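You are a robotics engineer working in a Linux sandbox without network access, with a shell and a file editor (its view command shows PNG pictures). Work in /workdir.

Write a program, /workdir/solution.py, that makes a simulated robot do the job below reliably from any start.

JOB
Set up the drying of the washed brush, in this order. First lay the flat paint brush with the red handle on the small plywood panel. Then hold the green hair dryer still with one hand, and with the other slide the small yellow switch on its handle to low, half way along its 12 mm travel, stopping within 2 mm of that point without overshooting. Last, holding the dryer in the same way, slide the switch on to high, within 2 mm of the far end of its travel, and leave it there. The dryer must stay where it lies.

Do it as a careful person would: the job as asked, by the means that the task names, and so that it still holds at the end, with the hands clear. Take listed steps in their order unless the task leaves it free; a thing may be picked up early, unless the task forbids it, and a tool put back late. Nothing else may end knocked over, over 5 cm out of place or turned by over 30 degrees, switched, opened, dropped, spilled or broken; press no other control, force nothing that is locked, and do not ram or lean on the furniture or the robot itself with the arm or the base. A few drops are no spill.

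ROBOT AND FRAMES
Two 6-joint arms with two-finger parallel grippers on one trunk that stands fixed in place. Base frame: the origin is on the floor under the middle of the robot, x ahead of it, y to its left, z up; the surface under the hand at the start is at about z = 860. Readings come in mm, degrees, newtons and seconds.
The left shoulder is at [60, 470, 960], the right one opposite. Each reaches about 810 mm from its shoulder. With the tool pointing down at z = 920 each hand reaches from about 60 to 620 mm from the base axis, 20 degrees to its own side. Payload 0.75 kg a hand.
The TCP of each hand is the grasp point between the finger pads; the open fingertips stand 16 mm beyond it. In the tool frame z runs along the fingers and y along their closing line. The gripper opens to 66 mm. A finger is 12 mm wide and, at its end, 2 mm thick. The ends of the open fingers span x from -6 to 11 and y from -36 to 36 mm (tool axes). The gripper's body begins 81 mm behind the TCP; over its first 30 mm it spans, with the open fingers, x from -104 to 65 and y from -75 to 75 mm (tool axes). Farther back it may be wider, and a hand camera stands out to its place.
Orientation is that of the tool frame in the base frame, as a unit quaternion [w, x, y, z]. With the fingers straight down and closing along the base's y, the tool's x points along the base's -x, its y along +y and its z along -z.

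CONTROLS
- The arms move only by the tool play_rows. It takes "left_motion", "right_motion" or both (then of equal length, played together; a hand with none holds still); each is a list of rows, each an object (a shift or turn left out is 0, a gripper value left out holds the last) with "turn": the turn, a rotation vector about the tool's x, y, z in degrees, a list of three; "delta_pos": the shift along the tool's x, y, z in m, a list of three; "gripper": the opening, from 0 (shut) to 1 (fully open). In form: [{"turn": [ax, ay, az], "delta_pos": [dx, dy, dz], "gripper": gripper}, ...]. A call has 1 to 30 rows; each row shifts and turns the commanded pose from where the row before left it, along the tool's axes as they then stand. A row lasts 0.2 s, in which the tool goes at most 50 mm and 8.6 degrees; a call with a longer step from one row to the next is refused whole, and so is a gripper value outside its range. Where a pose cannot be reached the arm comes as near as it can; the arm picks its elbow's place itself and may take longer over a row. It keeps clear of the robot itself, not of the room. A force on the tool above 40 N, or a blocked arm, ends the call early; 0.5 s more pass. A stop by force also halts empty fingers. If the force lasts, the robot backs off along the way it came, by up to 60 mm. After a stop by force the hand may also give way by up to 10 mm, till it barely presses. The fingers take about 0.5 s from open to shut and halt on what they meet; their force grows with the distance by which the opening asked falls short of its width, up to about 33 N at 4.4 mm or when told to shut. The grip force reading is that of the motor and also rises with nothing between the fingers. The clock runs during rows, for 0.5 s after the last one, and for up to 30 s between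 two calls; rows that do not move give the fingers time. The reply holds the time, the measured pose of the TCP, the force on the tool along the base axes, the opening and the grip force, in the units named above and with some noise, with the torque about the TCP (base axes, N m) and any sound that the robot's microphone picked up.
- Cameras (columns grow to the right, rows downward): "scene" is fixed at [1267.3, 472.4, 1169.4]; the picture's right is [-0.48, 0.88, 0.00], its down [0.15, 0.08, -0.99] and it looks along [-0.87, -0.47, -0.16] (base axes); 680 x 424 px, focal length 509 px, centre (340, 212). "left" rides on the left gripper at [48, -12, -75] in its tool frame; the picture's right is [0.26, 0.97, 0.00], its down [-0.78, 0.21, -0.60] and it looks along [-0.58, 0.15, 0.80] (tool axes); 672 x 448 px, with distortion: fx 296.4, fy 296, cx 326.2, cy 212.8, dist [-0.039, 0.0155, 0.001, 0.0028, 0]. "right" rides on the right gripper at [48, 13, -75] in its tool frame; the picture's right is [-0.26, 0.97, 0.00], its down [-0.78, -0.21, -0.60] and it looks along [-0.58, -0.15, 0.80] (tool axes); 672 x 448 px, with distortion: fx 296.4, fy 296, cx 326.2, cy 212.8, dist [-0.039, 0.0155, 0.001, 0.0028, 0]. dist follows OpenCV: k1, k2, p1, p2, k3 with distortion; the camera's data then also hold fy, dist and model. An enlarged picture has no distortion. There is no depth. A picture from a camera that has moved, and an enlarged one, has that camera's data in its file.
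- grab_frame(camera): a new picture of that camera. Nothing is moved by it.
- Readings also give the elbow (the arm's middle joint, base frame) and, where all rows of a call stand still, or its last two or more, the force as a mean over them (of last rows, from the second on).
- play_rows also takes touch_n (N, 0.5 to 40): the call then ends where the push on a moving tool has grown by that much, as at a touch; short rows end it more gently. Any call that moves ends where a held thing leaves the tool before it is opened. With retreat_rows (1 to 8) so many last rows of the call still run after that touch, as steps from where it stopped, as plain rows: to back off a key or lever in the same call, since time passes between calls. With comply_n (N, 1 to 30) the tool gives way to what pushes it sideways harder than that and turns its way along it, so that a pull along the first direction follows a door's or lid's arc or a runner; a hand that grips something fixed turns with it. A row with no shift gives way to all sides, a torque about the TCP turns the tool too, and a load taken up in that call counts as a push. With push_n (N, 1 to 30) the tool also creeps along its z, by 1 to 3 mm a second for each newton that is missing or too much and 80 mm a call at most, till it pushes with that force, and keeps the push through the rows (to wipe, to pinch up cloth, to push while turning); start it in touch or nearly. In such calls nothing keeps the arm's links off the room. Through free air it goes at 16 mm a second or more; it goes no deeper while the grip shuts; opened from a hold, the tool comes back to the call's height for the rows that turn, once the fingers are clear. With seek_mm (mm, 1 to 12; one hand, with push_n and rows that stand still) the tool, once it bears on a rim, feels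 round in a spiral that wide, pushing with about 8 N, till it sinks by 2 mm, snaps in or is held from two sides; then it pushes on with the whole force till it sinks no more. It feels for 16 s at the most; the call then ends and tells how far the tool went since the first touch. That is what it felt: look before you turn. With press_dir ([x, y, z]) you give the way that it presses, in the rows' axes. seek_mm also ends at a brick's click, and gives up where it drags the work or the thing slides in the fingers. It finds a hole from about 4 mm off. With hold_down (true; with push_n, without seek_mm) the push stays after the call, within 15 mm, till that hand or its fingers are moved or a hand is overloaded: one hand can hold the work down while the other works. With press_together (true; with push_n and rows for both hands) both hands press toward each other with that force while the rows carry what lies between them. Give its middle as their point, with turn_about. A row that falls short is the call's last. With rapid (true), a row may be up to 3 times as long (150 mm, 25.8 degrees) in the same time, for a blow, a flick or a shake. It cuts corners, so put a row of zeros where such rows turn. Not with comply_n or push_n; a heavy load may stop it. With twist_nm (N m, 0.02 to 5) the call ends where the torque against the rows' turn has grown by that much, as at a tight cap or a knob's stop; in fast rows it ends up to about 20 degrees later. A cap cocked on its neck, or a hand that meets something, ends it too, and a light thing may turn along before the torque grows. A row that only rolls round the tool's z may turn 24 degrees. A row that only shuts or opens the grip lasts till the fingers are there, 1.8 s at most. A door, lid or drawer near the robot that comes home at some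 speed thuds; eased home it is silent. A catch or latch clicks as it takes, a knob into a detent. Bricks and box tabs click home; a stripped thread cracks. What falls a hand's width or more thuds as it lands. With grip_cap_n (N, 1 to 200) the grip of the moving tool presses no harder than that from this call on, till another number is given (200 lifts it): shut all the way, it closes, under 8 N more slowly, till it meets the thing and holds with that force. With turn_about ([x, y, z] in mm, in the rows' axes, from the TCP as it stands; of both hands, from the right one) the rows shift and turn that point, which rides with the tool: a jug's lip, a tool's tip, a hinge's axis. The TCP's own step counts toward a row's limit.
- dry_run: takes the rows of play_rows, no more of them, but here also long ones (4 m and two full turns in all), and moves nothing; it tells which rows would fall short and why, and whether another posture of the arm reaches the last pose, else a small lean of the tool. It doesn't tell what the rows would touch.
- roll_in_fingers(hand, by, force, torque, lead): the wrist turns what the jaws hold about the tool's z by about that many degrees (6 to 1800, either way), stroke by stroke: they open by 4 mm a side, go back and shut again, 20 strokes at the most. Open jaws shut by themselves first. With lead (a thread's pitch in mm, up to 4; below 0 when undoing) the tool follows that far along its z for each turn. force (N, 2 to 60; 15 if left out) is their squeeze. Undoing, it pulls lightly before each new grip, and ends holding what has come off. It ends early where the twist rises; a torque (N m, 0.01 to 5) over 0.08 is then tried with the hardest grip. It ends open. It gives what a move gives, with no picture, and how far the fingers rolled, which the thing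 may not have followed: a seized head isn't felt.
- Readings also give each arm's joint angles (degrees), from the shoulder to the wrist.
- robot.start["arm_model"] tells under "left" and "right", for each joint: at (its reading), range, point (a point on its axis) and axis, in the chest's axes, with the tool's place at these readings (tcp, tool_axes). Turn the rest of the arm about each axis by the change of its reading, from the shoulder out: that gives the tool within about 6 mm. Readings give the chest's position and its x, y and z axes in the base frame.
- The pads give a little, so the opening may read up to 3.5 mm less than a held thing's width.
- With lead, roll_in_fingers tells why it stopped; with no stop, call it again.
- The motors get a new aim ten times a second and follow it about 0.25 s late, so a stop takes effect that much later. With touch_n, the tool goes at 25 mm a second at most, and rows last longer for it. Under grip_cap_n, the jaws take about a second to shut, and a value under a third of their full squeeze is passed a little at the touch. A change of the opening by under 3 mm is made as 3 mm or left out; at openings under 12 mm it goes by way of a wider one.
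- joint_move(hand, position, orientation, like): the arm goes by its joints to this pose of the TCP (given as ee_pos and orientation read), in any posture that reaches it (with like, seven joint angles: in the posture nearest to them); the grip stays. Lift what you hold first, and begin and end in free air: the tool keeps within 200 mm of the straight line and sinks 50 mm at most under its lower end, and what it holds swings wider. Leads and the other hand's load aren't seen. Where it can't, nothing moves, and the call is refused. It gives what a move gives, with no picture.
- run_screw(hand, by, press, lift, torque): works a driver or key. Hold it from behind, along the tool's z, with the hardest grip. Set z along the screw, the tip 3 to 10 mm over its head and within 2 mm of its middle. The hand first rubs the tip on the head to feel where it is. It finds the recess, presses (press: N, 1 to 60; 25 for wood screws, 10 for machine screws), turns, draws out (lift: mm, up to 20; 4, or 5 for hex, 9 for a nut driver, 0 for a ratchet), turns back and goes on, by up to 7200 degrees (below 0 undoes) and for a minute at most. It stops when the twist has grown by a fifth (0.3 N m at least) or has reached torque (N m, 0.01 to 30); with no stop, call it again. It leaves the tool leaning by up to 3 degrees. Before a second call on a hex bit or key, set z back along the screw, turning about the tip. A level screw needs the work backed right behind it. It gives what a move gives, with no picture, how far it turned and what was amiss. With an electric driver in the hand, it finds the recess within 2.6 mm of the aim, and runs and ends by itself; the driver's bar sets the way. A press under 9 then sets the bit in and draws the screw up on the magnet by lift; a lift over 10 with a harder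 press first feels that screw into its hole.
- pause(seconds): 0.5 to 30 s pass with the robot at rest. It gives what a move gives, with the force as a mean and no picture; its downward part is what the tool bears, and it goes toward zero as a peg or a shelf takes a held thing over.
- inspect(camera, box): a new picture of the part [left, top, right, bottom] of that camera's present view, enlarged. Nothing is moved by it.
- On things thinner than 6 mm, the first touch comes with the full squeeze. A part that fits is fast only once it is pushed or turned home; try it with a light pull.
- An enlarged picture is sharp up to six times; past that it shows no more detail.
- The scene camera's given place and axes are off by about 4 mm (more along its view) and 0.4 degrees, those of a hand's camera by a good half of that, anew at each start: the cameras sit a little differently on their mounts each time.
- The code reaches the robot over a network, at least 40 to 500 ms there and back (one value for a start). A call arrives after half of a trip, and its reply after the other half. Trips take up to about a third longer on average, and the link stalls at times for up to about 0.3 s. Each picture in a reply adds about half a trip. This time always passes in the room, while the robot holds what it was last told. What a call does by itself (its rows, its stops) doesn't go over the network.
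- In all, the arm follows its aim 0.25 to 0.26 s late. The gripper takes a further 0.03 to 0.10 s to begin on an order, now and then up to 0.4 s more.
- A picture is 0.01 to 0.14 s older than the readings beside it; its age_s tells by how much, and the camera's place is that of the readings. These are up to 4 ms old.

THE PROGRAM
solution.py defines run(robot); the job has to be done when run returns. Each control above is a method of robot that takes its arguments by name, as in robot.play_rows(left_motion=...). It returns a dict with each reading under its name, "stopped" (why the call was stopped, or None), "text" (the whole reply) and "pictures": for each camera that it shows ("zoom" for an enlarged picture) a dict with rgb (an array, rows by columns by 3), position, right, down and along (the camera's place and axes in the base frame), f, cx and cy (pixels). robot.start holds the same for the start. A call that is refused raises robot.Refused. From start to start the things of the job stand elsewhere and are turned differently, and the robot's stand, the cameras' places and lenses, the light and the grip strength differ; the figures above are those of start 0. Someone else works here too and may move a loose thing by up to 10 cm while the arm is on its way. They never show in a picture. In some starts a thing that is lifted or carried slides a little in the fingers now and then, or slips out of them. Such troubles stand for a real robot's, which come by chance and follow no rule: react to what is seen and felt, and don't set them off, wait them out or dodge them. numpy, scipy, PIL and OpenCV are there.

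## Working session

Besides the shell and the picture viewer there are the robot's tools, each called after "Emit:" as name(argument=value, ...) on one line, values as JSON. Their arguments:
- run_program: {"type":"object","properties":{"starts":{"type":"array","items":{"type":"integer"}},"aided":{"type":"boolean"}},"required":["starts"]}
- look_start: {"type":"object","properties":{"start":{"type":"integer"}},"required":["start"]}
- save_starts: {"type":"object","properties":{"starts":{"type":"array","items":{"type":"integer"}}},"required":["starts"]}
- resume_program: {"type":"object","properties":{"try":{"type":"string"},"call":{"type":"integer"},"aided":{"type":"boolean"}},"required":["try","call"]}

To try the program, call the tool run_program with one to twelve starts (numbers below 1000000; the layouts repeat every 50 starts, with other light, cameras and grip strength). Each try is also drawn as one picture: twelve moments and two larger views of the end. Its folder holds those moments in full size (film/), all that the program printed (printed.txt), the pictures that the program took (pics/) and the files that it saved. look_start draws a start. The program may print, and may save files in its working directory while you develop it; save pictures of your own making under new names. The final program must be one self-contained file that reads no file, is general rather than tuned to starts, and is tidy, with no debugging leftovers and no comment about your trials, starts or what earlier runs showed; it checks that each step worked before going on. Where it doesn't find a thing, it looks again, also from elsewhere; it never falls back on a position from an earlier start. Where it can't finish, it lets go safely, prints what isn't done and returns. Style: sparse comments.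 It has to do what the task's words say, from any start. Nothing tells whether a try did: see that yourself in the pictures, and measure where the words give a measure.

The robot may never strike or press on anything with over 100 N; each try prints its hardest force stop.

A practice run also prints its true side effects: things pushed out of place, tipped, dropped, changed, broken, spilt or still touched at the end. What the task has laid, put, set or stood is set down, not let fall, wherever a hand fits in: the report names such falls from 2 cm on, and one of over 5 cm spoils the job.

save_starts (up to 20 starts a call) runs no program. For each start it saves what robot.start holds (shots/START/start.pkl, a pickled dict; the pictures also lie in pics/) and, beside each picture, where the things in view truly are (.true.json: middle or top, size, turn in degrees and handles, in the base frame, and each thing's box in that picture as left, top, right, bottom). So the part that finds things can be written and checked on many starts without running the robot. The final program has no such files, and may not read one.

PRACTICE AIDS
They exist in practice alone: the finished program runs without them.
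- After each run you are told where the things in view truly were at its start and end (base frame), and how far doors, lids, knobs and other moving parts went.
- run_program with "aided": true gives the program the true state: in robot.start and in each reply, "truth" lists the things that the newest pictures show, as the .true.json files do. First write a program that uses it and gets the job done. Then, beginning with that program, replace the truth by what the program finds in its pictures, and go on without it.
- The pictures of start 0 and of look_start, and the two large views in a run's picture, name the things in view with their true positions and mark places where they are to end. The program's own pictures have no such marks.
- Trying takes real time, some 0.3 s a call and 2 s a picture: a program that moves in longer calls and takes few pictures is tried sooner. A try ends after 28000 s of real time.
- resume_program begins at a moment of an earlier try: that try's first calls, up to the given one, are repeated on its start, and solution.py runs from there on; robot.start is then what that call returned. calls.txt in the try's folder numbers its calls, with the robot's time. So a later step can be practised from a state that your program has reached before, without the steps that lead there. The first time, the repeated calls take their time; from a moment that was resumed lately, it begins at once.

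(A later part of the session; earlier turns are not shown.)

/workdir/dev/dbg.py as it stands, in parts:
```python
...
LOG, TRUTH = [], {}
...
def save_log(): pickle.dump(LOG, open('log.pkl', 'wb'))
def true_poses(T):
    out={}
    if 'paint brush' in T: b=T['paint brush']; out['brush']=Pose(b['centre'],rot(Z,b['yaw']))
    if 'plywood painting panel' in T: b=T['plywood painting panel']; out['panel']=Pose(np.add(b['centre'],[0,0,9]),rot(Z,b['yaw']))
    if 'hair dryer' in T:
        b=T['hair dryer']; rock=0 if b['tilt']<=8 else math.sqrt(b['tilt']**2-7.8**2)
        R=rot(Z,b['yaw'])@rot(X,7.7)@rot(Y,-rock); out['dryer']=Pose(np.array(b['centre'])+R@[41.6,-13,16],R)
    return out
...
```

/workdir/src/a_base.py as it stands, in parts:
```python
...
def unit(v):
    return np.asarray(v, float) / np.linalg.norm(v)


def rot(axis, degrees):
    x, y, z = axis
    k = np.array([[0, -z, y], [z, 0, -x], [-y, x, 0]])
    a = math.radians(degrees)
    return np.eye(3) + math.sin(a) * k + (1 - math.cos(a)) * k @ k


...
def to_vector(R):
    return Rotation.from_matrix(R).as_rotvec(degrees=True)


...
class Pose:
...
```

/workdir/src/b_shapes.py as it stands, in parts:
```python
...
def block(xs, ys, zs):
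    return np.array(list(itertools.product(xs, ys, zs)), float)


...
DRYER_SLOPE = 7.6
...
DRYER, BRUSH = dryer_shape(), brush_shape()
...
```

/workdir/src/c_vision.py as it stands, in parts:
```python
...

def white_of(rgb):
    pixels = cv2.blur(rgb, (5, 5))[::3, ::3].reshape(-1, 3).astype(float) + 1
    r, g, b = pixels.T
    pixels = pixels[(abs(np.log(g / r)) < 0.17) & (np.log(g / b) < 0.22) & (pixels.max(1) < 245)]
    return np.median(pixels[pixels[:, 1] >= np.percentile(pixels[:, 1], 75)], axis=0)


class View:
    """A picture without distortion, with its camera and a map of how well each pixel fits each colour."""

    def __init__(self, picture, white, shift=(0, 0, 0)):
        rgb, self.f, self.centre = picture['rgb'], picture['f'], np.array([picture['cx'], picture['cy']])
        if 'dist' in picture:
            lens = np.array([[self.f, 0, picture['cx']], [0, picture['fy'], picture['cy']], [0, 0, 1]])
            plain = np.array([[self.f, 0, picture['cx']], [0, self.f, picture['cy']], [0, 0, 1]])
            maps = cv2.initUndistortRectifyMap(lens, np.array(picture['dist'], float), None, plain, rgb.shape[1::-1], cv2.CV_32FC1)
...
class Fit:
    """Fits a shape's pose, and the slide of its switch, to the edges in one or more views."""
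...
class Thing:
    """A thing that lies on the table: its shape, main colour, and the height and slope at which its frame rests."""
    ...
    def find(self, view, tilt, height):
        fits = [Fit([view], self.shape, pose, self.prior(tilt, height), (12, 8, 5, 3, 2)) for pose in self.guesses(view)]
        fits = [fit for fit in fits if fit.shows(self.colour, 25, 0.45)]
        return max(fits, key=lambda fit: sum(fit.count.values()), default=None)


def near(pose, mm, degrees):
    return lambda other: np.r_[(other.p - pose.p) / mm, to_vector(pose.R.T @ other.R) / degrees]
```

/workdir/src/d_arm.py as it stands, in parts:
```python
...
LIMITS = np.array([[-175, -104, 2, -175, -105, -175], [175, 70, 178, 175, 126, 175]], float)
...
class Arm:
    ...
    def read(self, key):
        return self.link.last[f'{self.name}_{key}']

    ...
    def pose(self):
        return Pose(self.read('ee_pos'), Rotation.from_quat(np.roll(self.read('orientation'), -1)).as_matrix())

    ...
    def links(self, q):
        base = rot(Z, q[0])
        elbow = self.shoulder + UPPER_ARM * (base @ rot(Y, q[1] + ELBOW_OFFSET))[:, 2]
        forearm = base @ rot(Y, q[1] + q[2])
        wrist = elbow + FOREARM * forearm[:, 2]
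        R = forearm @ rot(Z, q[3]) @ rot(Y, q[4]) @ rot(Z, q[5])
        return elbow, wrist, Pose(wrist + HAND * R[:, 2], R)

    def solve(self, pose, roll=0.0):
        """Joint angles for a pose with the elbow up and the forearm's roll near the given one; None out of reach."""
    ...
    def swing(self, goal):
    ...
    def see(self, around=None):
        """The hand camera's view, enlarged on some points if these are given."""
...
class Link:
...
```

Emit:
run_program(starts=[14], aided=true)

```text
start 14: the program ran to its end; ended at 80 s after 89 calls; force stops 0; side effects: none; picture: runs/007_start14/film.png
truly, at the start (base frame, mm): paint brush middle [511.0, -387.0, 868.0], turned -109.0 degrees; plywood painting panel middle [452.0, 176.0, 869.0], turned 174.0 degrees; hair dryer middle [408.0, -69.0, 891.0], turned -115.0 degrees; hair dryer switch middle [377.0, -101.0, 910.0], slid to -0.0 (shut 0.0, open 12.0)
truly, at the end (base frame, mm): paint brush middle [511.0, -387.0, 868.0], turned -109.0 degrees; plywood painting panel middle [452.0, 176.0, 869.0], turned 174.0 degrees; hair dryer middle [418.0, -74.0, 891.0], turned -114.0 degrees; hair dryer switch middle [392.0, -109.0, 911.0], slid to 5.4 (shut 0.0, open 12.0); black spray can middle [635.0, 500.0, 943.0], turned -80.0 degrees
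truly, parts that move: hair dryer switch slides from 0 (shut) to 12 (open) mm: -0 at the start, -0 to 5.4 on the way, 5.4 at the end
0, -73.0, 891.0] err [-4.25 -1.91  1.34] [-1.99  4.85 -4.7 ] F [13.16 -4.99 -1.14] {'yellow': 62, 'plate': 82, 'green': 68}
p24 tip [ 0.44 -6.96  1.48] read [ 3.01 -3.04  1.86] cmd [ 3.8   0.24 -0.17] s 0.68 0.6 [416.0, -73.0, 891.0] err [-5.47 -1.93  1.55] [-1.9   4.97 -4.52] F [11.52 -5.84 -0.12] {'yellow': 62, 'plate': 83, 'green': 68}
p25 tip [ 0.61 -7.21  1.58] read [ 3.26 -2.17  1.64] cmd [ 3.86  1.03 -0.24] s 0.65 0.6 [417.0, -73.0, 891.0] err [-6.61 -1.93  1.32] [-1.92  5.01 -4.39] F [16.03 -6.41 -1.05] {'yellow': 63, 'plate': 84, 'green': 63}
p26 tip [ 0.62 -7.2   1.51] read [ 3.09 -2.04  1.62] cmd [ 3.92  1.83 -0.31] s 0.67 0.6 [417.0, -73.0, 891.0] err [-6.68 -1.73  1.36] [-1.97  4.87 -4.46] F [ 9.56 -3.81 -0.49] {'yellow': 63, 'plate': 81, 'green': 67}
p27 tip [ 0.45 -6.81  1.81] read [ 3.25 -0.73  1.64] cmd [ 3.98  2.62 -0.38] s 0.79 0.7 [418.0, -74.0, 891.0] err [-7.63 -2.05  1.14] [-2.07  4.79 -4.24] F [ 8.12 -4.08  0.85] {'yellow': 62, 'plate': 83, 'green': 66}
p28 tip [ 0.46 -6.75  1.78] read [ 3.21 -0.64  1.63] cmd [ 4.04  3.42 -0.45] s 0.85 0.7 [418.0, -74.0, 891.0] err [-7.63 -2.    1.15] [-2.08  4.7  -4.27] F [ 6.62 -4.9   0.86] {'yellow': 62, 'plate': 82, 'green': 69}
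p29 tip [ 0.47 -6.64  1.76] read [ 3.21 -0.44  1.69] cmd [ 4.1   4.21 -0.51] s 1.10 1.0 [418.0, -74.0, 891.0] err [-7.7  -1.98  1.24] [-2.1   4.66 -4.26] F [ 7.12 -4.57  0.72] {'yellow': 63, 'plate': 82, 'green': 68}
p30 tip [ 0.43 -6.12  1.52] read [3.13 0.16 1.4 ] cmd [ 4.16  5.01 -0.58] s 1.52 1.4 [418.0, -74.0, 891.0] err [-7.77 -1.94  1.19] [-2.07  4.67 -4.28] F [ 6.72 -4.38  1.  ] {'yellow': 62, 'plate': 82, 'green': 67}
p31 tip [ 1.19 -3.61  1.42] read [3.79 2.77 1.15] cmd [ 4.21  5.8  -0.64] s 4.40 4.3 [418.0, -74.0, 891.0] err [-7.9  -1.88  1.07] [-2.15  4.78 -4.05] F [ 8.56 -4.45 -0.1 ] {'yellow': 63, 'plate': 76, 'green': 52}
p32 tip [ 1.35 -2.77  1.24] read [3.96 3.64 1.05] cmd [ 4.27  6.6  -0.71] s 5.01 4.9 [418.0, -74.0, 891.0] err [-8.01 -1.84  1.19] [-2.02  5.07 -4.03] F [ 5.61 -2.74  0.57] {'yellow': 62, 'plate': 75, 'green': 50}
p33 tip [ 1.05 -2.24  1.29] read [3.98 3.86 1.02] cmd [ 4.33  7.4  -0.78] s 5.29 5.2 [418.0, -74.0, 891.0] err [-7.79 -2.19  1.13] [-2.07  5.24 -4.06] F [ 4.75 -3.    0.81] {'yellow': 61, 'plate': 75, 'green': 42}
back tip [-0.15 -6.99  1.91] read [ 2.79 -0.82  1.67] cmd [ 3.63 -2.54  0.13] s 5.48 5.4 [418.0, -74.0, 891.0] err [-7.7  -2.18  1.04] [-2.07  4.63 -4.06] F [-6.46  3.23  5.21] {'yellow': 80, 'plate': 83, 'green': 69}
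```

View /tmp/m.png

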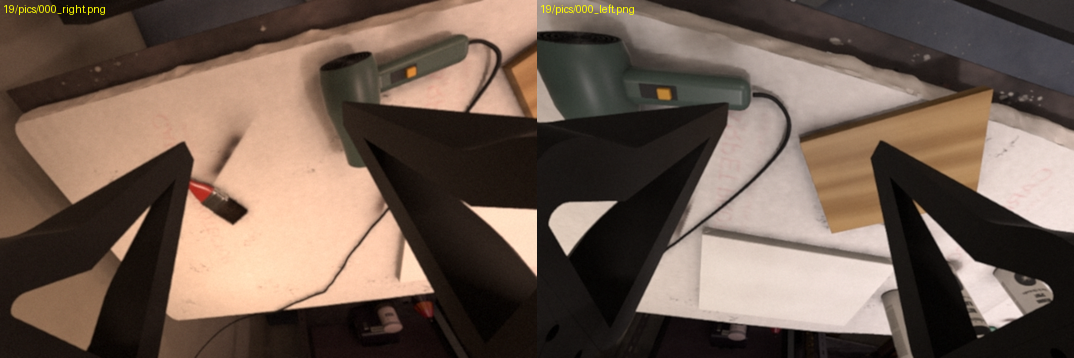

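```bash
cd /workdir; sed -e "s/{'yellow.*//" runs/007_start14/printed.txt | cut -c1-210
```

```text
mount [0. 0. 0.] False
mount [-0.07  0.24  2.44] False
mount [-2.72 -0.81  2.39] True
wide tip [ -1.25  53.86 174.31] read [ -0.15  50.17 173.55] cmd [ -0.  50. 170.] s -0.56 -0.0 [408.0, -69.0, 891.0] err [ 2.6  -1.22 -0.11] [-1.94  3.98 -2.63] F [16.24 -6.05 -7.36] 
go -15 100 tip [ -7.04 -18.89  89.87] read [ -4.71 -23.24  92.66] cmd [ -2.82 -24.12 104.47] s -0.29 -0.0 [408.0, -69.0, 891.0] err [ 2.84 -2.23  3.49] [-1.77  5.93 -4.33] F [-25.61   4.85   5.6 ] 
go -15 50 tip [ -1.59 -21.74  50.29] read [  0.65 -26.27  53.76] cmd [  3.15 -24.84  64.26] s -0.32 -0.0 [408.0, -69.0, 891.0] err [ 3.05 -2.17  4.08] [-1.97  6.11 -5.08] F [-22.86   3.73   2.52] 
go -15 15 tip [  2.32 -15.97  23.82] read [  4.23 -21.51  26.06] cmd [  3.98 -22.02  28.42] s -0.21 -0.0 [408.0, -69.0, 891.0] err [ 4.08 -1.96  2.65] [-2.04  5.45 -5.58] F [-14.29   3.09   4.22] 
go -15 4 tip [ -1.18 -14.85  11.76] read [  0.61 -20.48  13.98] cmd [  0.99 -22.71   8.67] s -0.10 -0.0 [408.0, -69.0, 891.0] err [ 4.38 -1.81  2.53] [-1.89  4.66 -5.81] F [-1.7   0.83  5.44] 
go -15 3.5 tip [  0.39 -14.94   2.09] read [  2.39 -20.9    3.34] cmd [  1.86 -23.65   0.42] s 0.01 -0.0 [408.0, -69.0, 891.0] err [ 4.67 -2.09  1.49] [-1.79  4.28 -5.85] F [12.12 -1.59  0.42] 
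go -11 3.5 tip [  0.56 -12.03   2.37] read [  2.74 -18.14   3.3 ] cmd [  1.91 -19.6    1.54] s 0.08 -0.0 [408.0, -69.0, 891.0] err [ 4.84 -2.3   1.18] [-1.76  4.   -5.89] F [13.76 -2.59 -1.97] 
p0 tip [  0.26 -11.92   2.39] read [  2.44 -18.03   3.38] cmd [  2.   -18.8    1.48] s 0.08 -0.0 [408.0, -69.0, 891.0] err [ 4.82 -2.3   1.26] [-1.74  4.08 -5.87] F [16.78 -3.68 -2.43] 
p1 tip [  0.03 -11.8    2.54] read [  2.26 -17.87   3.56] cmd [  2.08 -18.01   1.42] s 0.09 -0.0 [408.0, -69.0, 891.0] err [ 4.78 -2.34  1.3 ] [-1.72  4.1  -5.88] F [15.37 -4.21 -2.26] 
p2 tip [ -0.08 -11.7    2.64] read [  2.13 -17.81   3.65] cmd [  2.16 -17.22   1.36] s 0.10 -0.0 [408.0, -69.0, 891.0] err [ 4.83 -2.33  1.27] [-1.73  4.04 -5.88] F [15.21 -3.33 -0.16] 
p3 tip [ 0.15 -9.54  2.32] read [  2.34 -15.57   3.67] cmd [  2.24 -16.42   1.31] s 0.08 -0.0 [408.0, -69.0, 891.0] err [ 4.57 -2.32  1.76] [-1.8   4.81 -5.84] F [ 4.69 -1.61  1.43] 
p4 tip [ 0.27 -9.49  2.11] read [  2.43 -15.54   3.56] cmd [  2.32 -15.63   1.24] s 0.08 -0.0 [408.0, -69.0, 891.0] err [ 4.57 -2.28  1.89] [-1.71  4.91 -5.78] F [ 4.37 -1.85  1.56] 
p5 tip [ 0.29 -8.71  1.68] read [  2.37 -14.74   3.15] cmd [  2.4  -14.84   1.17] s 0.08 -0.0 [408.0, -69.0, 891.0] err [ 4.51 -2.18  1.94] [-1.71  5.1  -5.8 ] F [ 8.29 -2.69 -0.14] 
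p6 tip [ 0.59 -8.23  1.57] read [  2.7  -14.04   3.06] cmd [  2.48 -14.04   1.1 ] s 0.08 -0.0 [408.0, -69.0, 891.0] err [ 4.28 -2.2   1.97] [-1.74  5.13 -5.77] F [ 5.94 -1.92  1.37] 
p7 tip [ 0.8  -7.83  1.39] read [  2.8  -13.58   2.79] cmd [  2.56 -13.25   1.03] s 0.07 -0.0 [408.0, -69.0, 891.0] err [ 4.19 -2.09  1.91] [-1.75  5.27 -5.78] F [ 5.93 -2.09  1.8 ] 
p8 tip [ 0.82 -7.71  1.25] read [  2.77 -13.53   2.67] cmd [  2.64 -12.46   0.95] s 0.09 0.0 [408.0, -69.0, 891.0] err [ 4.23 -2.05  1.94] [-1.78  5.44 -5.77] F [ 5.97 -2.27  1.11] 
p9 tip [ 0.92 -7.67  1.3 ] read [  2.81 -13.4    2.65] cmd [  2.71 -11.66   0.88] s 0.17 0.1 [408.0, -69.0, 891.0] err [ 4.22 -2.    1.82] [-1.79  5.11 -5.77] F [ 6.93 -3.42 -0.85] 
p10 tip [ 0.78 -7.67  1.23] read [  2.65 -13.32   2.66] cmd [  2.79 -10.87   0.8 ] s 0.24 0.2 [408.0, -69.0, 891.0] err [ 4.09 -1.92  1.96] [-1.7   5.35 -5.77] F [ 9.34 -3.71  0.2 ] 
p11 tip [ 0.7  -7.38  1.13] read [  2.65 -13.13   2.61] cmd [  2.87 -10.08   0.73] s 0.34 0.3 [409.0, -69.0, 891.0] err [ 4.28 -2.01  1.95] [-1.76  5.05 -5.81] F [ 5.79 -2.54  1.45] 
p12 tip [ 0.84 -7.26  1.1 ] read [  2.79 -12.97   2.49] cmd [ 2.95 -9.29  0.66] s 0.46 0.4 [409.0, -69.0, 891.0] err [ 4.2  -2.    1.87] [-1.75  5.15 -5.8 ] F [ 8.85 -5.05  0.18] 
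p13 tip [ 0.49 -7.25  1.37] read [  2.68 -11.78   2.63] cmd [ 3.03 -8.49  0.58] s 0.59 0.5 [409.0, -70.0, 891.0] err [ 3.02 -2.17  1.81] [-1.77  5.02 -5.63] F [12.3  -5.12 -1.63] 
p14 tip [ 0.58 -6.97  1.38] read [  2.71 -10.67   2.48] cmd [ 3.11 -7.7   0.51] s 0.60 0.5 [410.0, -70.0, 891.0] err [ 2.14 -2.06  1.75] [-1.81  5.22 -5.5 ] F [10.95 -5.41 -0.68] 
p15 tip [ 0.65 -6.91  1.43] read [ 2.96 -9.77  2.46] cmd [ 3.18 -6.91  0.44] s 0.62 0.5 [411.0, -70.0, 891.0] err [ 1.32 -2.19  1.72] [-1.86  5.08 -5.38] F [14.09 -5.35 -1.3 ] 
p16 tip [ 0.92 -6.74  1.23] read [ 3.03 -8.99  2.26] cmd [ 3.26 -6.11  0.37] s 0.64 0.5 [411.0, -71.0, 891.0] err [ 0.75 -1.95  1.74] [-1.89  5.01 -5.29] F [14.52 -5.74 -0.74] 
p17 tip [ 0.55 -7.28  1.42] read [ 2.82 -8.52  2.39] cmd [ 3.33 -5.32  0.3 ] s 0.64 0.5 [412.0, -71.0, 891.0] err [-0.25 -2.01  1.75] [-1.84  4.91 -5.17] F [14.36 -5.03 -1.54] 
p18 tip [ 0.48 -6.95  1.46] read [ 3.04 -6.89  2.07] cmd [ 3.4  -4.53  0.23] s 0.63 0.5 [413.0, -72.0, 891.0] err [-1.63 -2.24  1.52] [-1.92  5.03 -4.9 ] F [ 8.87 -4.61  0.12] 
p19 tip [ 0.5  -6.93  1.55] read [ 3.   -6.8   2.06] cmd [ 3.47 -3.73  0.16] s 0.66 0.6 [413.0, -72.0, 891.0] err [-1.6  -2.16  1.35] [-1.89  4.68 -4.99] F [ 8.87 -4.7  -0.58] 
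p20 tip [ 0.28 -6.95  1.35] read [ 2.93 -5.96  1.95] cmd [ 3.54 -2.94  0.09] s 0.66 0.6 [414.0, -72.0, 891.0] err [-2.49 -2.25  1.53] [-1.92  4.78 -4.88] F [11.24 -4.77 -0.26] 
p21 tip [ 0.39 -6.96  1.67] read [ 2.96 -5.05  2.03] cmd [ 3.6  -2.14  0.03] s 0.66 0.6 [414.0, -72.0, 891.0] err [-3.43 -2.11  1.35] [-1.98  4.8  -4.73] F [13.2  -5.05 -0.93] 
p22 tip [ 0.62 -6.89  1.46] read [ 3.25 -4.28  1.72] cmd [ 3.67 -1.35 -0.04] s 0.69 0.6 [415.0, -73.0, 891.0] err [-4.1  -2.13  1.3 ] [-1.98  4.72 -4.62] F [14.51 -6.22 -0.98] 
p23 tip [ 0.64 -6.87  1.52] read [ 3.07 -4.13  1.8 ] cmd [ 3.73 -0.55 -0.11] s 0.67 0.6 [415.0, -73.0, 891.0] err [-4.25 -1.91  1.34] [-1.99  4.85 -4.7 ] F [13.16 -4.99 -1.14] 
p24 tip [ 0.44 -6.96  1.48] read [ 3.01 -3.04  1.86] cmd [ 3.8   0.24 -0.17] s 0.68 0.6 [416.0, -73.0, 891.0] err [-5.47 -1.93  1.55] [-1.9   4.97 -4.52] F [11.52 -5.84 -0.12] 
p25 tip [ 0.61 -7.21  1.58] read [ 3.26 -2.17  1.64] cmd [ 3.86  1.03 -0.24] s 0.65 0.6 [417.0, -73.0, 891.0] err [-6.61 -1.93  1.32] [-1.92  5.01 -4.39] F [16.03 -6.41 -1.05] 
p26 tip [ 0.62 -7.2   1.51] read [ 3.09 -2.04  1.62] cmd [ 3.92  1.83 -0.31] s 0.67 0.6 [417.0, -73.0, 891.0] err [-6.68 -1.73  1.36] [-1.97  4.87 -4.46] F [ 9.56 -3.81 -0.49] 
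p27 tip [ 0.45 -6.81  1.81] read [ 3.25 -0.73  1.64] cmd [ 3.98  2.62 -0.38] s 0.79 0.7 [418.0, -74.0, 891.0] err [-7.63 -2.05  1.14] [-2.07  4.79 -4.24] F [ 8.12 -4.08  0.85] 
p28 tip [ 0.46 -6.75  1.78] read [ 3.21 -0.64  1.63] cmd [ 4.04  3.42 -0.45] s 0.85 0.7 [418.0, -74.0, 891.0] err [-7.63 -2.    1.15] [-2.08  4.7  -4.27] F [ 6.62 -4.9   0.86] 
p29 tip [ 0.47 -6.64  1.76] read [ 3.21 -0.44  1.69] cmd [ 4.1   4.21 -0.51] s 1.10 1.0 [418.0, -74.0, 891.0] err [-7.7  -1.98  1.24] [-2.1   4.66 -4.26] F [ 7.12 -4.57  0.72] 
p30 tip [ 0.43 -6.12  1.52] read [3.13 0.16 1.4 ] cmd [ 4.16  5.01 -0.58] s 1.52 1.4 [418.0, -74.0, 891.0] err [-7.77 -1.94  1.19] [-2.07  4.67 -4.28] F [ 6.72 -4.38  1.  ] 
p31 tip [ 1.19 -3.61  1.42] read [3.79 2.77 1.15] cmd [ 4.21  5.8  -0.64] s 4.40 4.3 [418.0, -74.0, 891.0] err [-7.9  -1.88  1.07] [-2.15  4.78 -4.05] F [ 8.56 -4.45 -0.1 ] 
p32 tip [ 1.35 -2.77  1.24] read [3.96 3.64 1.05] cmd [ 4.27  6.6  -0.71] s 5.01 4.9 [418.0, -74.0, 891.0] err [-8.01 -1.84  1.19] [-2.02  5.07 -4.03] F [ 5.61 -2.74  0.57] 
p33 tip [ 1.05 -2.24  1.29] read [3.98 3.86 1.02] cmd [ 4.33  7.4  -0.78] s 5.29 5.2 [418.0, -74.0, 891.0] err [-7.79 -2.19  1.13] [-2.07  5.24 -4.06] F [ 4.75 -3.    0.81] 
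back tip [-0.15 -6.99  1.91] read [ 2.79 -0.82  1.67] cmd [ 3.63 -2.54  0.13] s 5.48 5.4 [418.0, -74.0, 891.0] err [-7.7  -2.18  1.04] [-2.07  4.63 -4.06] F [-6.46  3.23  5.21] 
```

```bash
cd /workdir; python3 - <<'E'
p='src/c_vision.py'; s=open(p).read()
a=s.index("def white_of"); b=s.index("class View")
s=s[:a]+'''def white_of(rgb):
    """The colour of the table's paper: the bright pixels, less those as yellow as the panel."""
    pixels = cv2.blur(rgb, (5, 5))[::3, ::3].reshape(-1, 3).astype(float) + 1
    pixels = pixels[(np.log(pixels[:, 1] / pixels[:, 2]) < 0.3) & (pixels.max(1) < 250)]
    return np.median(pixels[pixels[:, 1] >= np.percentile(pixels[:, 1], 75)], axis=0)


'''+s[b:]
open(p,'w').write(s)
E
cat > dev/e3.py <<'E'
def run(robot):
    try: go(robot)
    finally: save_log()
def go(robot):
    link = Link(robot); R = Arm(link, 'right'); L = Arm(link, 'left')
    dryer = Thing('dryer',DRYER,'green',45.3,DRYER_SLOPE,4.5)
    D = true_poses(TRUTH)['dryer']; dryer.pose = D
    rng = np.random.default_rng(1); out = []
    for arm, other in ((R, L), (L, R)):
        other.swing(Pose((300, 400 * other.side, 1080), rot(Y, 180)))
        n = 0
        while n < 9:
            Rt = Rotation.random(random_state=rng).as_matrix()
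            ray = unit(arm.lens.R @ [0, -0.33, 1])
            if (Rt @ ray)[2] > -0.55 or Rt[2, 2] > -0.3: continue
            T = Pose(D([-25, 25, 0]) - Rt @ (arm.lens.p + ray * rng.uniform(250, 330)), Rt)
            q = arm.solve(T)
            if q is None or (q < LIMITS[0] + 8).any() or (q > LIMITS[1] - 8).any() or abs(q[4]) < 15 or T.p[2] < 1010: continue
            q0 = arm.joints
            if min(arm.links(q0 + (q - q0) * k / 20)[2].p[2] for k in range(21)) < 985: continue
            n += 1
            arm.swing(T); v = arm.see(); f = dryer.find(v, 6, 30)
            if f is None: print('none'); continue
            z = arm.see(f.pose(block((-25, 25), (-30, 60), (0,))))
            f = Fit([v, z], DRYER, f.pose, near(f.pose, 30, 20), (2, 1, 0.6))
            true = D @ f.pose.inv @ arm.pose; e = arm.pose.inv @ true
            print(arm.name, arm.joints, 'tool', e.p, to_vector(e.R), 'base', true.p - arm.pose.p, to_vector(true.R @ arm.pose.R.T), 'lag', arm.joints - q, arm.calibrated)
            out.append((arm.name, arm.joints, q, arm.pose.p, arm.pose.R, true.p, true.R, arm.read('force'), arm.read('ft_torque')))
    pickle.dump(out, open('err.pkl', 'wb'))
E
cat src/a_base.py src/b_shapes.py src/c_vision.py src/d_arm.py dev/dbg.py dev/e3.py > solution.py
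```

```text
(no output)
```

Emit:
run_program(starts=[14,19], aided=true)

```text
start 14: the program ran to its end; ended at 96 s after 56 calls; force stops 0; side effects: none; picture: runs/008_start14/film.png
truly, at the start (base frame, mm): paint brush middle [511.0, -387.0, 868.0], turned -109.0 degrees; plywood painting panel middle [452.0, 176.0, 869.0], turned 174.0 degrees; hair dryer middle [408.0, -69.0, 891.0], turned -115.0 degrees; hair dryer switch middle [377.0, -101.0, 910.0], slid to -0.0 (shut 0.0, open 12.0)
truly, at the end (base frame, mm): paint brush middle [511.0, -387.0, 868.0], turned -109.0 degrees; plywood painting panel middle [452.0, 176.0, 869.0], turned 174.0 degrees; hair dryer middle [408.0, -69.0, 891.0], turned -115.0 degrees; hair dryer switch middle [377.0, -101.0, 910.0], slid to -0.0 (shut 0.0, open 12.0); white canvas middle [775.0, 185.0, 870.0], turned -90.0 degrees
truly, parts that move: hair dryer switch slides from 0 (shut) to 12 (open) mm: -0 at the start, -0 to -0 on the way, -0 at the end; spray nozzle slides from 0 (shut) to 3 (open) mm: -0 at the start, -0 to -0 on the way, -0 at the end; hair dryer impeller turns from 0 (shut) to 360 (open) degrees: -1.7 at the start, -1.7 to -1.7 on the way, -1.7 at the end
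.5  57.8  18.  102.1 -62.7] tool [ 5.37 -3.59  7.02] [ 0.7   4.25 -3.59] base [ 2.99 -2.85 -8.6 ] [-3.7  -2.07  3.67] lag [ 0.03  0.93  1.32  0.02 -0.68  0.1 ] True
right [ 51.9  -5.5 106.2  -1.8  48.3  69.2] tool [1.59 0.34 4.74] [ 2.09 -2.51 -7.62] base [ 0.2   2.67 -4.24] [-5.   -4.46  4.9 ] lag [-0.01  1.12 -0.1   0.11 -0.04 -0.2 ] True
right [  7.5 -13.9 126.7  69.8  56.2 103.5] tool [-15.09  -5.89   9.32] [ 1.29 -4.1  -6.29] base [ -9.8    6.25 -14.64] [-4.48 -2.81  5.48] lag [-0.12  0.63 -0.05  0.32  0.11 -0.56] True
right [ 48.7  15.4  60.6  -1.6  85.5 165.9] tool [ 1.7  -1.98  3.3 ] [-5.14 -1.82 -5.12] base [-0.24  3.11 -2.82] [-4.96 -4.64  3.13] lag [-0.   -0.94  0.95  0.04 -0.23  0.13] True
right [54.6  1.9 78.7 -2.  82.4 51.4] tool [-2.27  0.51  3.11] [ 3.97 -2.9  -5.13] base [ 2.79  1.24 -2.39] [-4.67 -4.06  3.48] lag [ 0.18  1.    0.   -0.26 -0.1   0.53] True
left [-26.4  54.3  24.  -59.1 103.5  -8.4] tool [ 1.26 -4.74 -6.28] [ 2.98 -2.1   1.01] base [0.74 2.83 7.42] [-3.53 -0.04  1.36] lag [ 0.22 -1.57  2.03  0.17 -0.86  1.16] True
left [-73.7   4.4 100.8  47.7  45.5  44.3] tool [-7.03 -4.96 -4.16] [-0.32 -1.26 -2.31] base [-9.1   0.11 -2.92] [-2.14  1.48  0.52] lag [ 0.17  0.91 -0.01  0.26  0.14 -0.51] True
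left [-39.   38.6  43.3 -30.6  81.5 111. ] tool [-5.6   0.43 -9.13] [-3.86 -1.34 -0.8 ] base [-3.48  2.63  9.79] [-3.87 -0.06  1.54] lag [ 0.05 -0.22 -0.23  0.09  0.23 -0.4 ] True
left [-62.5  29.5  46.2   7.   86.7  10.4] tool [ 0.21 -8.43 -3.88] [ 1.12 -2.55 -0.68] base [-8.86 -1.72  2.18] [-2.84  0.35 -0.1 ] lag [ 0.1   0.76  0.97 -0.12 -0.73  0.22] True
left [-81.6  17.   97.4  73.2  51.7  72.4] tool [-7.72 -2.36 -3.6 ] [-0.29 -2.15 -2.02] base [-5.74  4.02 -5.37] [-1.03  2.74  0.45] lag [ 0.16  0.99  0.13  0.29  0.06 -0.72] True
left [-76.3  20.1  68.3  37.4  72.3  59. ] tool [-7.83 -4.48 -4.47] [-0.28 -2.   -1.09] base [-9.78 -1.24 -2.06] [-1.74  1.44 -0.37] lag [-0.41 -0.93  0.85  0.39 -0.08  0.03] True
left [-38.4  16.4  74.6 -38.   71.2 -15.2] tool [ 1.58 -5.63 -7.91] [ 2.84 -1.99 -1.06] base [-1.91  1.5   9.54] [-3.08 -0.01  1.91] lag [ 0.02  1.03  0.09 -0.13  0.18  0.38] True
left [-50.6  14.3  86.  -20.3  48.1   5.9] tool [ 0.02 -2.91 -5.54] [ 1.18 -3.41 -2.21] base [-2.97  1.48  5.3 ] [-3.64 -0.07  2.16] lag [ 0.34  0.91 -0.03 -0.65  0.43  0.21] True
left [-23.1  26.8  82.8 -73.4  76.6 -39.3] tool [ 4.03 -5.13 -9.99] [ 4.02 -0.05 -0.08] base [3.83 6.48 9.25] [-2.43 -0.43  3.18] lag [ 0.   -0.73  0.9  -0.3  -0.09  1.01] True

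start 19: the program ran to its end; ended at 94 s after 56 calls; force stops 0; side effects: none; picture: runs/008_start19/film.png
truly, at the start (base frame, mm): paint brush middle [516.0, -489.0, 868.0], turned 34.0 degrees; plywood painting panel middle [410.0, 216.0, 869.0], turned -57.0 degrees; hair dryer middle [399.0, -118.0, 891.0], turned -173.0 degrees; hair dryer switch middle [355.0, -108.0, 910.0], slid to -0.0 (shut 0.0, open 12.0)
truly, at the end (base frame, mm): paint brush middle [516.0, -489.0, 868.0], turned 34.0 degrees; plywood painting panel middle [410.0, 216.0, 869.0], turned -57.0 degrees; hair dryer middle [399.0, -118.0, 891.0], turned -173.0 degrees; hair dryer switch middle [355.0, -108.0, 910.0], slid to -0.0 (shut 0.0, open 12.0)
truly, parts that move: hair dryer switch slides from 0 (shut) to 12 (open) mm: -0 at the start, -0 to -0 on the way, -0 at the end; spray nozzle slides from 0 (shut) to 3 (open) mm: -0 at the start, -0 to -0 on the way, -0 at the end; hair dryer impeller turns from 0 (shut) to 360 (open) degrees: -1.7 at the start, -1.7 to -1.7 on the way, -1.7 at the end
  2.5  96.5 -34.3  74.4 109.8] tool [ -5.66 -14.34   6.17] [3.5  0.76 0.59] base [  2.53 -15.32  -5.89] [-2.    2.22 -2.05] lag [ 0.33 -0.38  0.42 -0.55 -0.04  0.11] True
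right [47.1  9.8 69.5  2.5 96.4 22.2] tool [ 6.42 -7.82 -3.64] [-1.69  3.67 -0.65] base [ -2.54 -10.07   2.75] [-0.05  3.97  0.99] lag [ 0.08 -0.71  0.71 -0.17 -0.29  0.09] True
right [ 80.   11.4  84.1 -34.7  89.3  75.7] tool [  4.38 -15.46   7.33] [ 2.16  2.94 -0.04] base [  1.02 -16.94  -4.89] [-1.95  2.53 -1.76] lag [ 0.11  0.21 -0.99 -0.1   0.55 -0.13] True
right [ 24.2   9.3  70.6  17.9  99.6 -67.7] tool [ 5.06  5.65 -5.44] [-2.97 -1.21 -0.85] base [-4.57 -6.9   4.31] [1.11 2.73 1.53] lag [-0.1   1.07  0.67 -0.03 -0.38 -0.15] True
right [ 50.8 -14.8 115.3  -1.3  48.7  67.9] tool [ -1.25 -10.15  -0.14] [1.51 2.32 1.38] base [-0.93 -9.21 -4.34] [-0.45  3.03 -0.43] lag [ 0.02  1.17 -0.54 -0.19  0.58 -0.02] True
left [-40.2   4.  107.5 -77.3  36.5 -88.5] tool [-0.39 -4.31 -3.71] [-0.11  1.72 -1.88] base [3.6  4.29 1.06] [-2.    1.41  0.74] lag [ 0.47 -0.99  0.18 -1.11  0.59  1.36] True
left [-31.6  55.5  22.1 -59.3 100.2 -12.7] tool [ 0.69 -2.01 -6.9 ] [1.37 0.03 0.02] base [2.36 4.19 5.39] [-1.14  0.76  0.05] lag [-0.1   0.74 -2.   -0.68  0.46 -1.51] True
left [-79.3  11.1  92.2  48.4  51.   41.6] tool [ 4.06 -3.76 -0.74] [ 0.65 -0.63 -1.94] base [ 1.12  5.4  -0.87] [-1.04  1.57  1.02] lag [-0.03  1.25 -0.32  0.31  0.45 -0.38] True
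left [-44.3  41.6  37.8 -29.   81.3 105.3] tool [-0.27 -2.94 -3.93] [-1.66 -1.64 -1.  ] base [-1.31  4.26  2.08] [-2.14  1.13  0.75] lag [ 0.01  0.04 -0.69 -0.02  0.63 -0.38] True
left [-67.3  42.6  19.6   8.6  99.6   7.5] tool [ 2.85  1.47 -3.02] [ 1.5  -0.54 -0.95] base [-0.18  3.79  2.25] [-1.15  1.41  0.36] lag [ 0.09  1.01 -2.51 -0.11  1.38  0.33] True
left [-85.9  24.7  86.1  70.1  57.   75.3] tool [-1.22 -6.75  0.84] [ 0.39 -0.85 -1.86] base [ 2.42  6.1  -2.16] [-1.04  1.41  1.12] lag [-0.05  1.92 -0.85  0.25  0.62 -0.47] True
left [-80.5  29.3  53.8  38.1  79.1  58.6] tool [ 2.19 -4.06  0.36] [ 0.53 -1.24 -1.52] base [-0.15  4.31 -1.65] [-1.18  1.52  0.66] lag [-0.39 -0.51  0.37  0.74  0.   -0.18] True
left [-44.6  19.   71.  -35.8  68.3 -21.3] tool [-1.39  0.89 -4.16] [ 1.7   0.17 -1.29] base [2.03 2.98 2.66] [-1.45  1.39  0.74] lag [ 0.01  1.67 -0.53 -0.08  0.18  0.22] True
left [-56.8  18.5  80.2 -15.5  47.8  -2.7] tool [-0.69  2.35 -4.28] [ 1.14 -0.26 -1.84] base [1.62 3.45 3.13] [-1.18  1.55  0.98] lag [ 0.17  1.42 -0.28 -0.65  0.13  0.05] True
```

```bash
cd /workdir; ls; wc -l src/* dev/*; cat src/a_base.py src/b_shapes.py
```

```text
dev
pics
runs
shots
solution.py
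src
start0
   78 src/a_base.py
   54 src/b_shapes.py
  243 src/c_vision.py
  142 src/d_arm.py
  134 dev/core0.py
   26 dev/dbg.py
   42 dev/e1.py
   31 dev/e2.py
   29 dev/e3.py
   14 dev/mont.py
   94 dev/shape.py
   11 dev/showlog.py
   30 dev/util.py
  928 total
"""Lay the brush on the panel, then hold the hair dryer and slide its switch to low and on to high."""
import itertools
import math

import cv2
import numpy as np
from scipy.spatial.transform import Rotation

TABLE = 860.0
X, Y, Z = np.eye(3)


class Failed(Exception):
    pass


# ---------------------------------------------------------------- geometry

def unit(v):
    return np.asarray(v, float) / np.linalg.norm(v)


def rot(axis, degrees):
    x, y, z = axis
    k = np.array([[0, -z, y], [z, 0, -x], [-y, x, 0]])
    a = math.radians(degrees)
    return np.eye(3) + math.sin(a) * k + (1 - math.cos(a)) * k @ k


def from_vector(degrees):
    size = np.linalg.norm(degrees)
    return rot(np.asarray(degrees) / size, size) if size > 1e-9 else np.eye(3)


def to_vector(R):
    return Rotation.from_matrix(R).as_rotvec(degrees=True)


def heading(v):
    return math.degrees(math.atan2(v[1], v[0]))


def wrap(degrees):
    return (degrees + 180) % 360 - 180


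class Pose:
    def __init__(self, p=(0, 0, 0), R=np.eye(3)):
        self.p, self.R = np.array(p, float), R

    def __matmul__(self, other):
        return Pose(self(other.p), self.R @ other.R)

    def __call__(self, points):
        return np.asarray(points) @ self.R.T + self.p

    @property
    def inv(self):
        return Pose(-self.p @ self.R, self.R.T)

    @property
    def yaw(self):
        return heading(self.R[:, 0])

    def shifted(self, by):
        return Pose(self.p + by, self.R)

    def back(self, mm):
        return self.shifted(-mm * self.R[:, 2])

    def gap(self, other):
        return np.linalg.norm(self.p - other.p), np.linalg.norm(to_vector(self.R.T @ other.R))

    def toward(self, other, share):
        turn = from_vector(share * to_vector(self.R.T @ other.R))
        return Pose(self.p + share * (other.p - self.p), self.R @ turn)


# ---------------------------------------------------------------- shapes: lists of (colour, layer, convex points)

def rounded(a, b, r, n=5):
    t = np.linspace(0, np.pi / 2, n)
    return np.vstack([np.c_[sa * (a - r) + r * np.cos(t + k * np.pi / 2), sb * (b - r) + r * np.sin(t + k * np.pi / 2)]
                      for k, (sa, sb) in enumerate([(1, 1), (-1, 1), (-1, -1), (1, -1)])])


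def block(xs, ys, zs):
    return np.array(list(itertools.product(xs, ys, zs)), float)


def slices(sections, axis):
    return np.vstack([np.insert(outline, axis, at, axis=1) for at, outline in sections])


# The dryer's frame lies on the handle's top, under the switch at off: y along the slide, x to the barrel's rear.
BARREL_Y, BARREL_Z = 79.0, -16.0
BARREL = [(43.5, 34.8), (29.5, 38.9), (-2.4, 40), (-23.5, 39.2), (-73.4, 29.1), (-101.8, 25.9), (-126.5, 24.5)]
SWITCH_BACK = -6.5
DRYER_SLOPE = 7.6


def dryer_shape():
    t = np.linspace(0, 2 * np.pi, 48, endpoint=False)
    rings = [(x, np.c_[BARREL_Y + r * np.cos(t), BARREL_Z + r * np.sin(t)]) for x, r in BARREL]
    section = rounded(19.1, 15.9, 11.3)
    handle = [(y, section * k + [0, -15.9]) for y, k in ((50, 1), (-20, 1), (-81.5, 1), (-89.6, 0.835), (-93, 0.45))]
    knob = [(z, rounded(6.03 - i, 6.52 - i, 2.14 - i, 4)) for z, i in ((0.9, 2.1), (1.5, 0.62), (2.9, 0), (5.9, 0),
                                                                         (6.75, 0.16), (7.45, 0.62), (7.9, 1.3), (8.05, 2.1))]
    return [('yellow', 2, slices(knob, 2)), ('plate', 1, block((-8, 8), (-12, 26), (0, 0.8))),
            ('green', 0, slices(handle, 1))] + [('green', 3, slices(rings[a:b], 0)) for a, b in ((0, 5), (4, 6), (5, 7))]


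def brush_shape():
    widths = [(-110, 2), (-107.8, 6.5), (-104.9, 9.5), (-100, 12.2), (-90.4, 13.8), (-80.7, 14.6), (-71, 14.4),
              (-61.3, 13.3), (-42, 10.4), (-29, 9.4), (-22.5, 10.6), (-13, 14.4), (-3.2, 18.8), (6.5, 21.4), (16.2, 23.2)]
    cuts = [(x, rounded(w, min(w, 7.2), min(w, 6.5), 4)) for x, w in widths]
    return [('red', 0, slices(cuts[a:b], 0)) for a, b in ((0, 9), (8, 10), (9, 11), (10, 12), (11, 15))] + [
        ('steel', 0, slices([(x, rounded(25.3, 8.3, 6)) for x in (17.5, 54)], 0)),
        ('bristle', 0, slices([(x, rounded(24.8, 6.5, 3)) for x in (54, 109)], 0))]


DRYER, BRUSH = dryer_shape(), brush_shape()
PANEL = [('wood', 0, block((-125, 125), (-100, 100), (-18, 0)))]


def fingers(width, length=25, start=0):
    """The two wedges of the gripper in the tool frame, from their tips back."""
    return [('finger', 0, np.array([[x, side * (width / 2 + y), 16 - d] for d in (start, length)
                                    for x in (8.7 + 0.18 * d, -1.2 - 0.35 * d) for y in (0.1 * d - 0.36, 1.25 + 0.53 * d)]))
            for side in (1, -1)]
```

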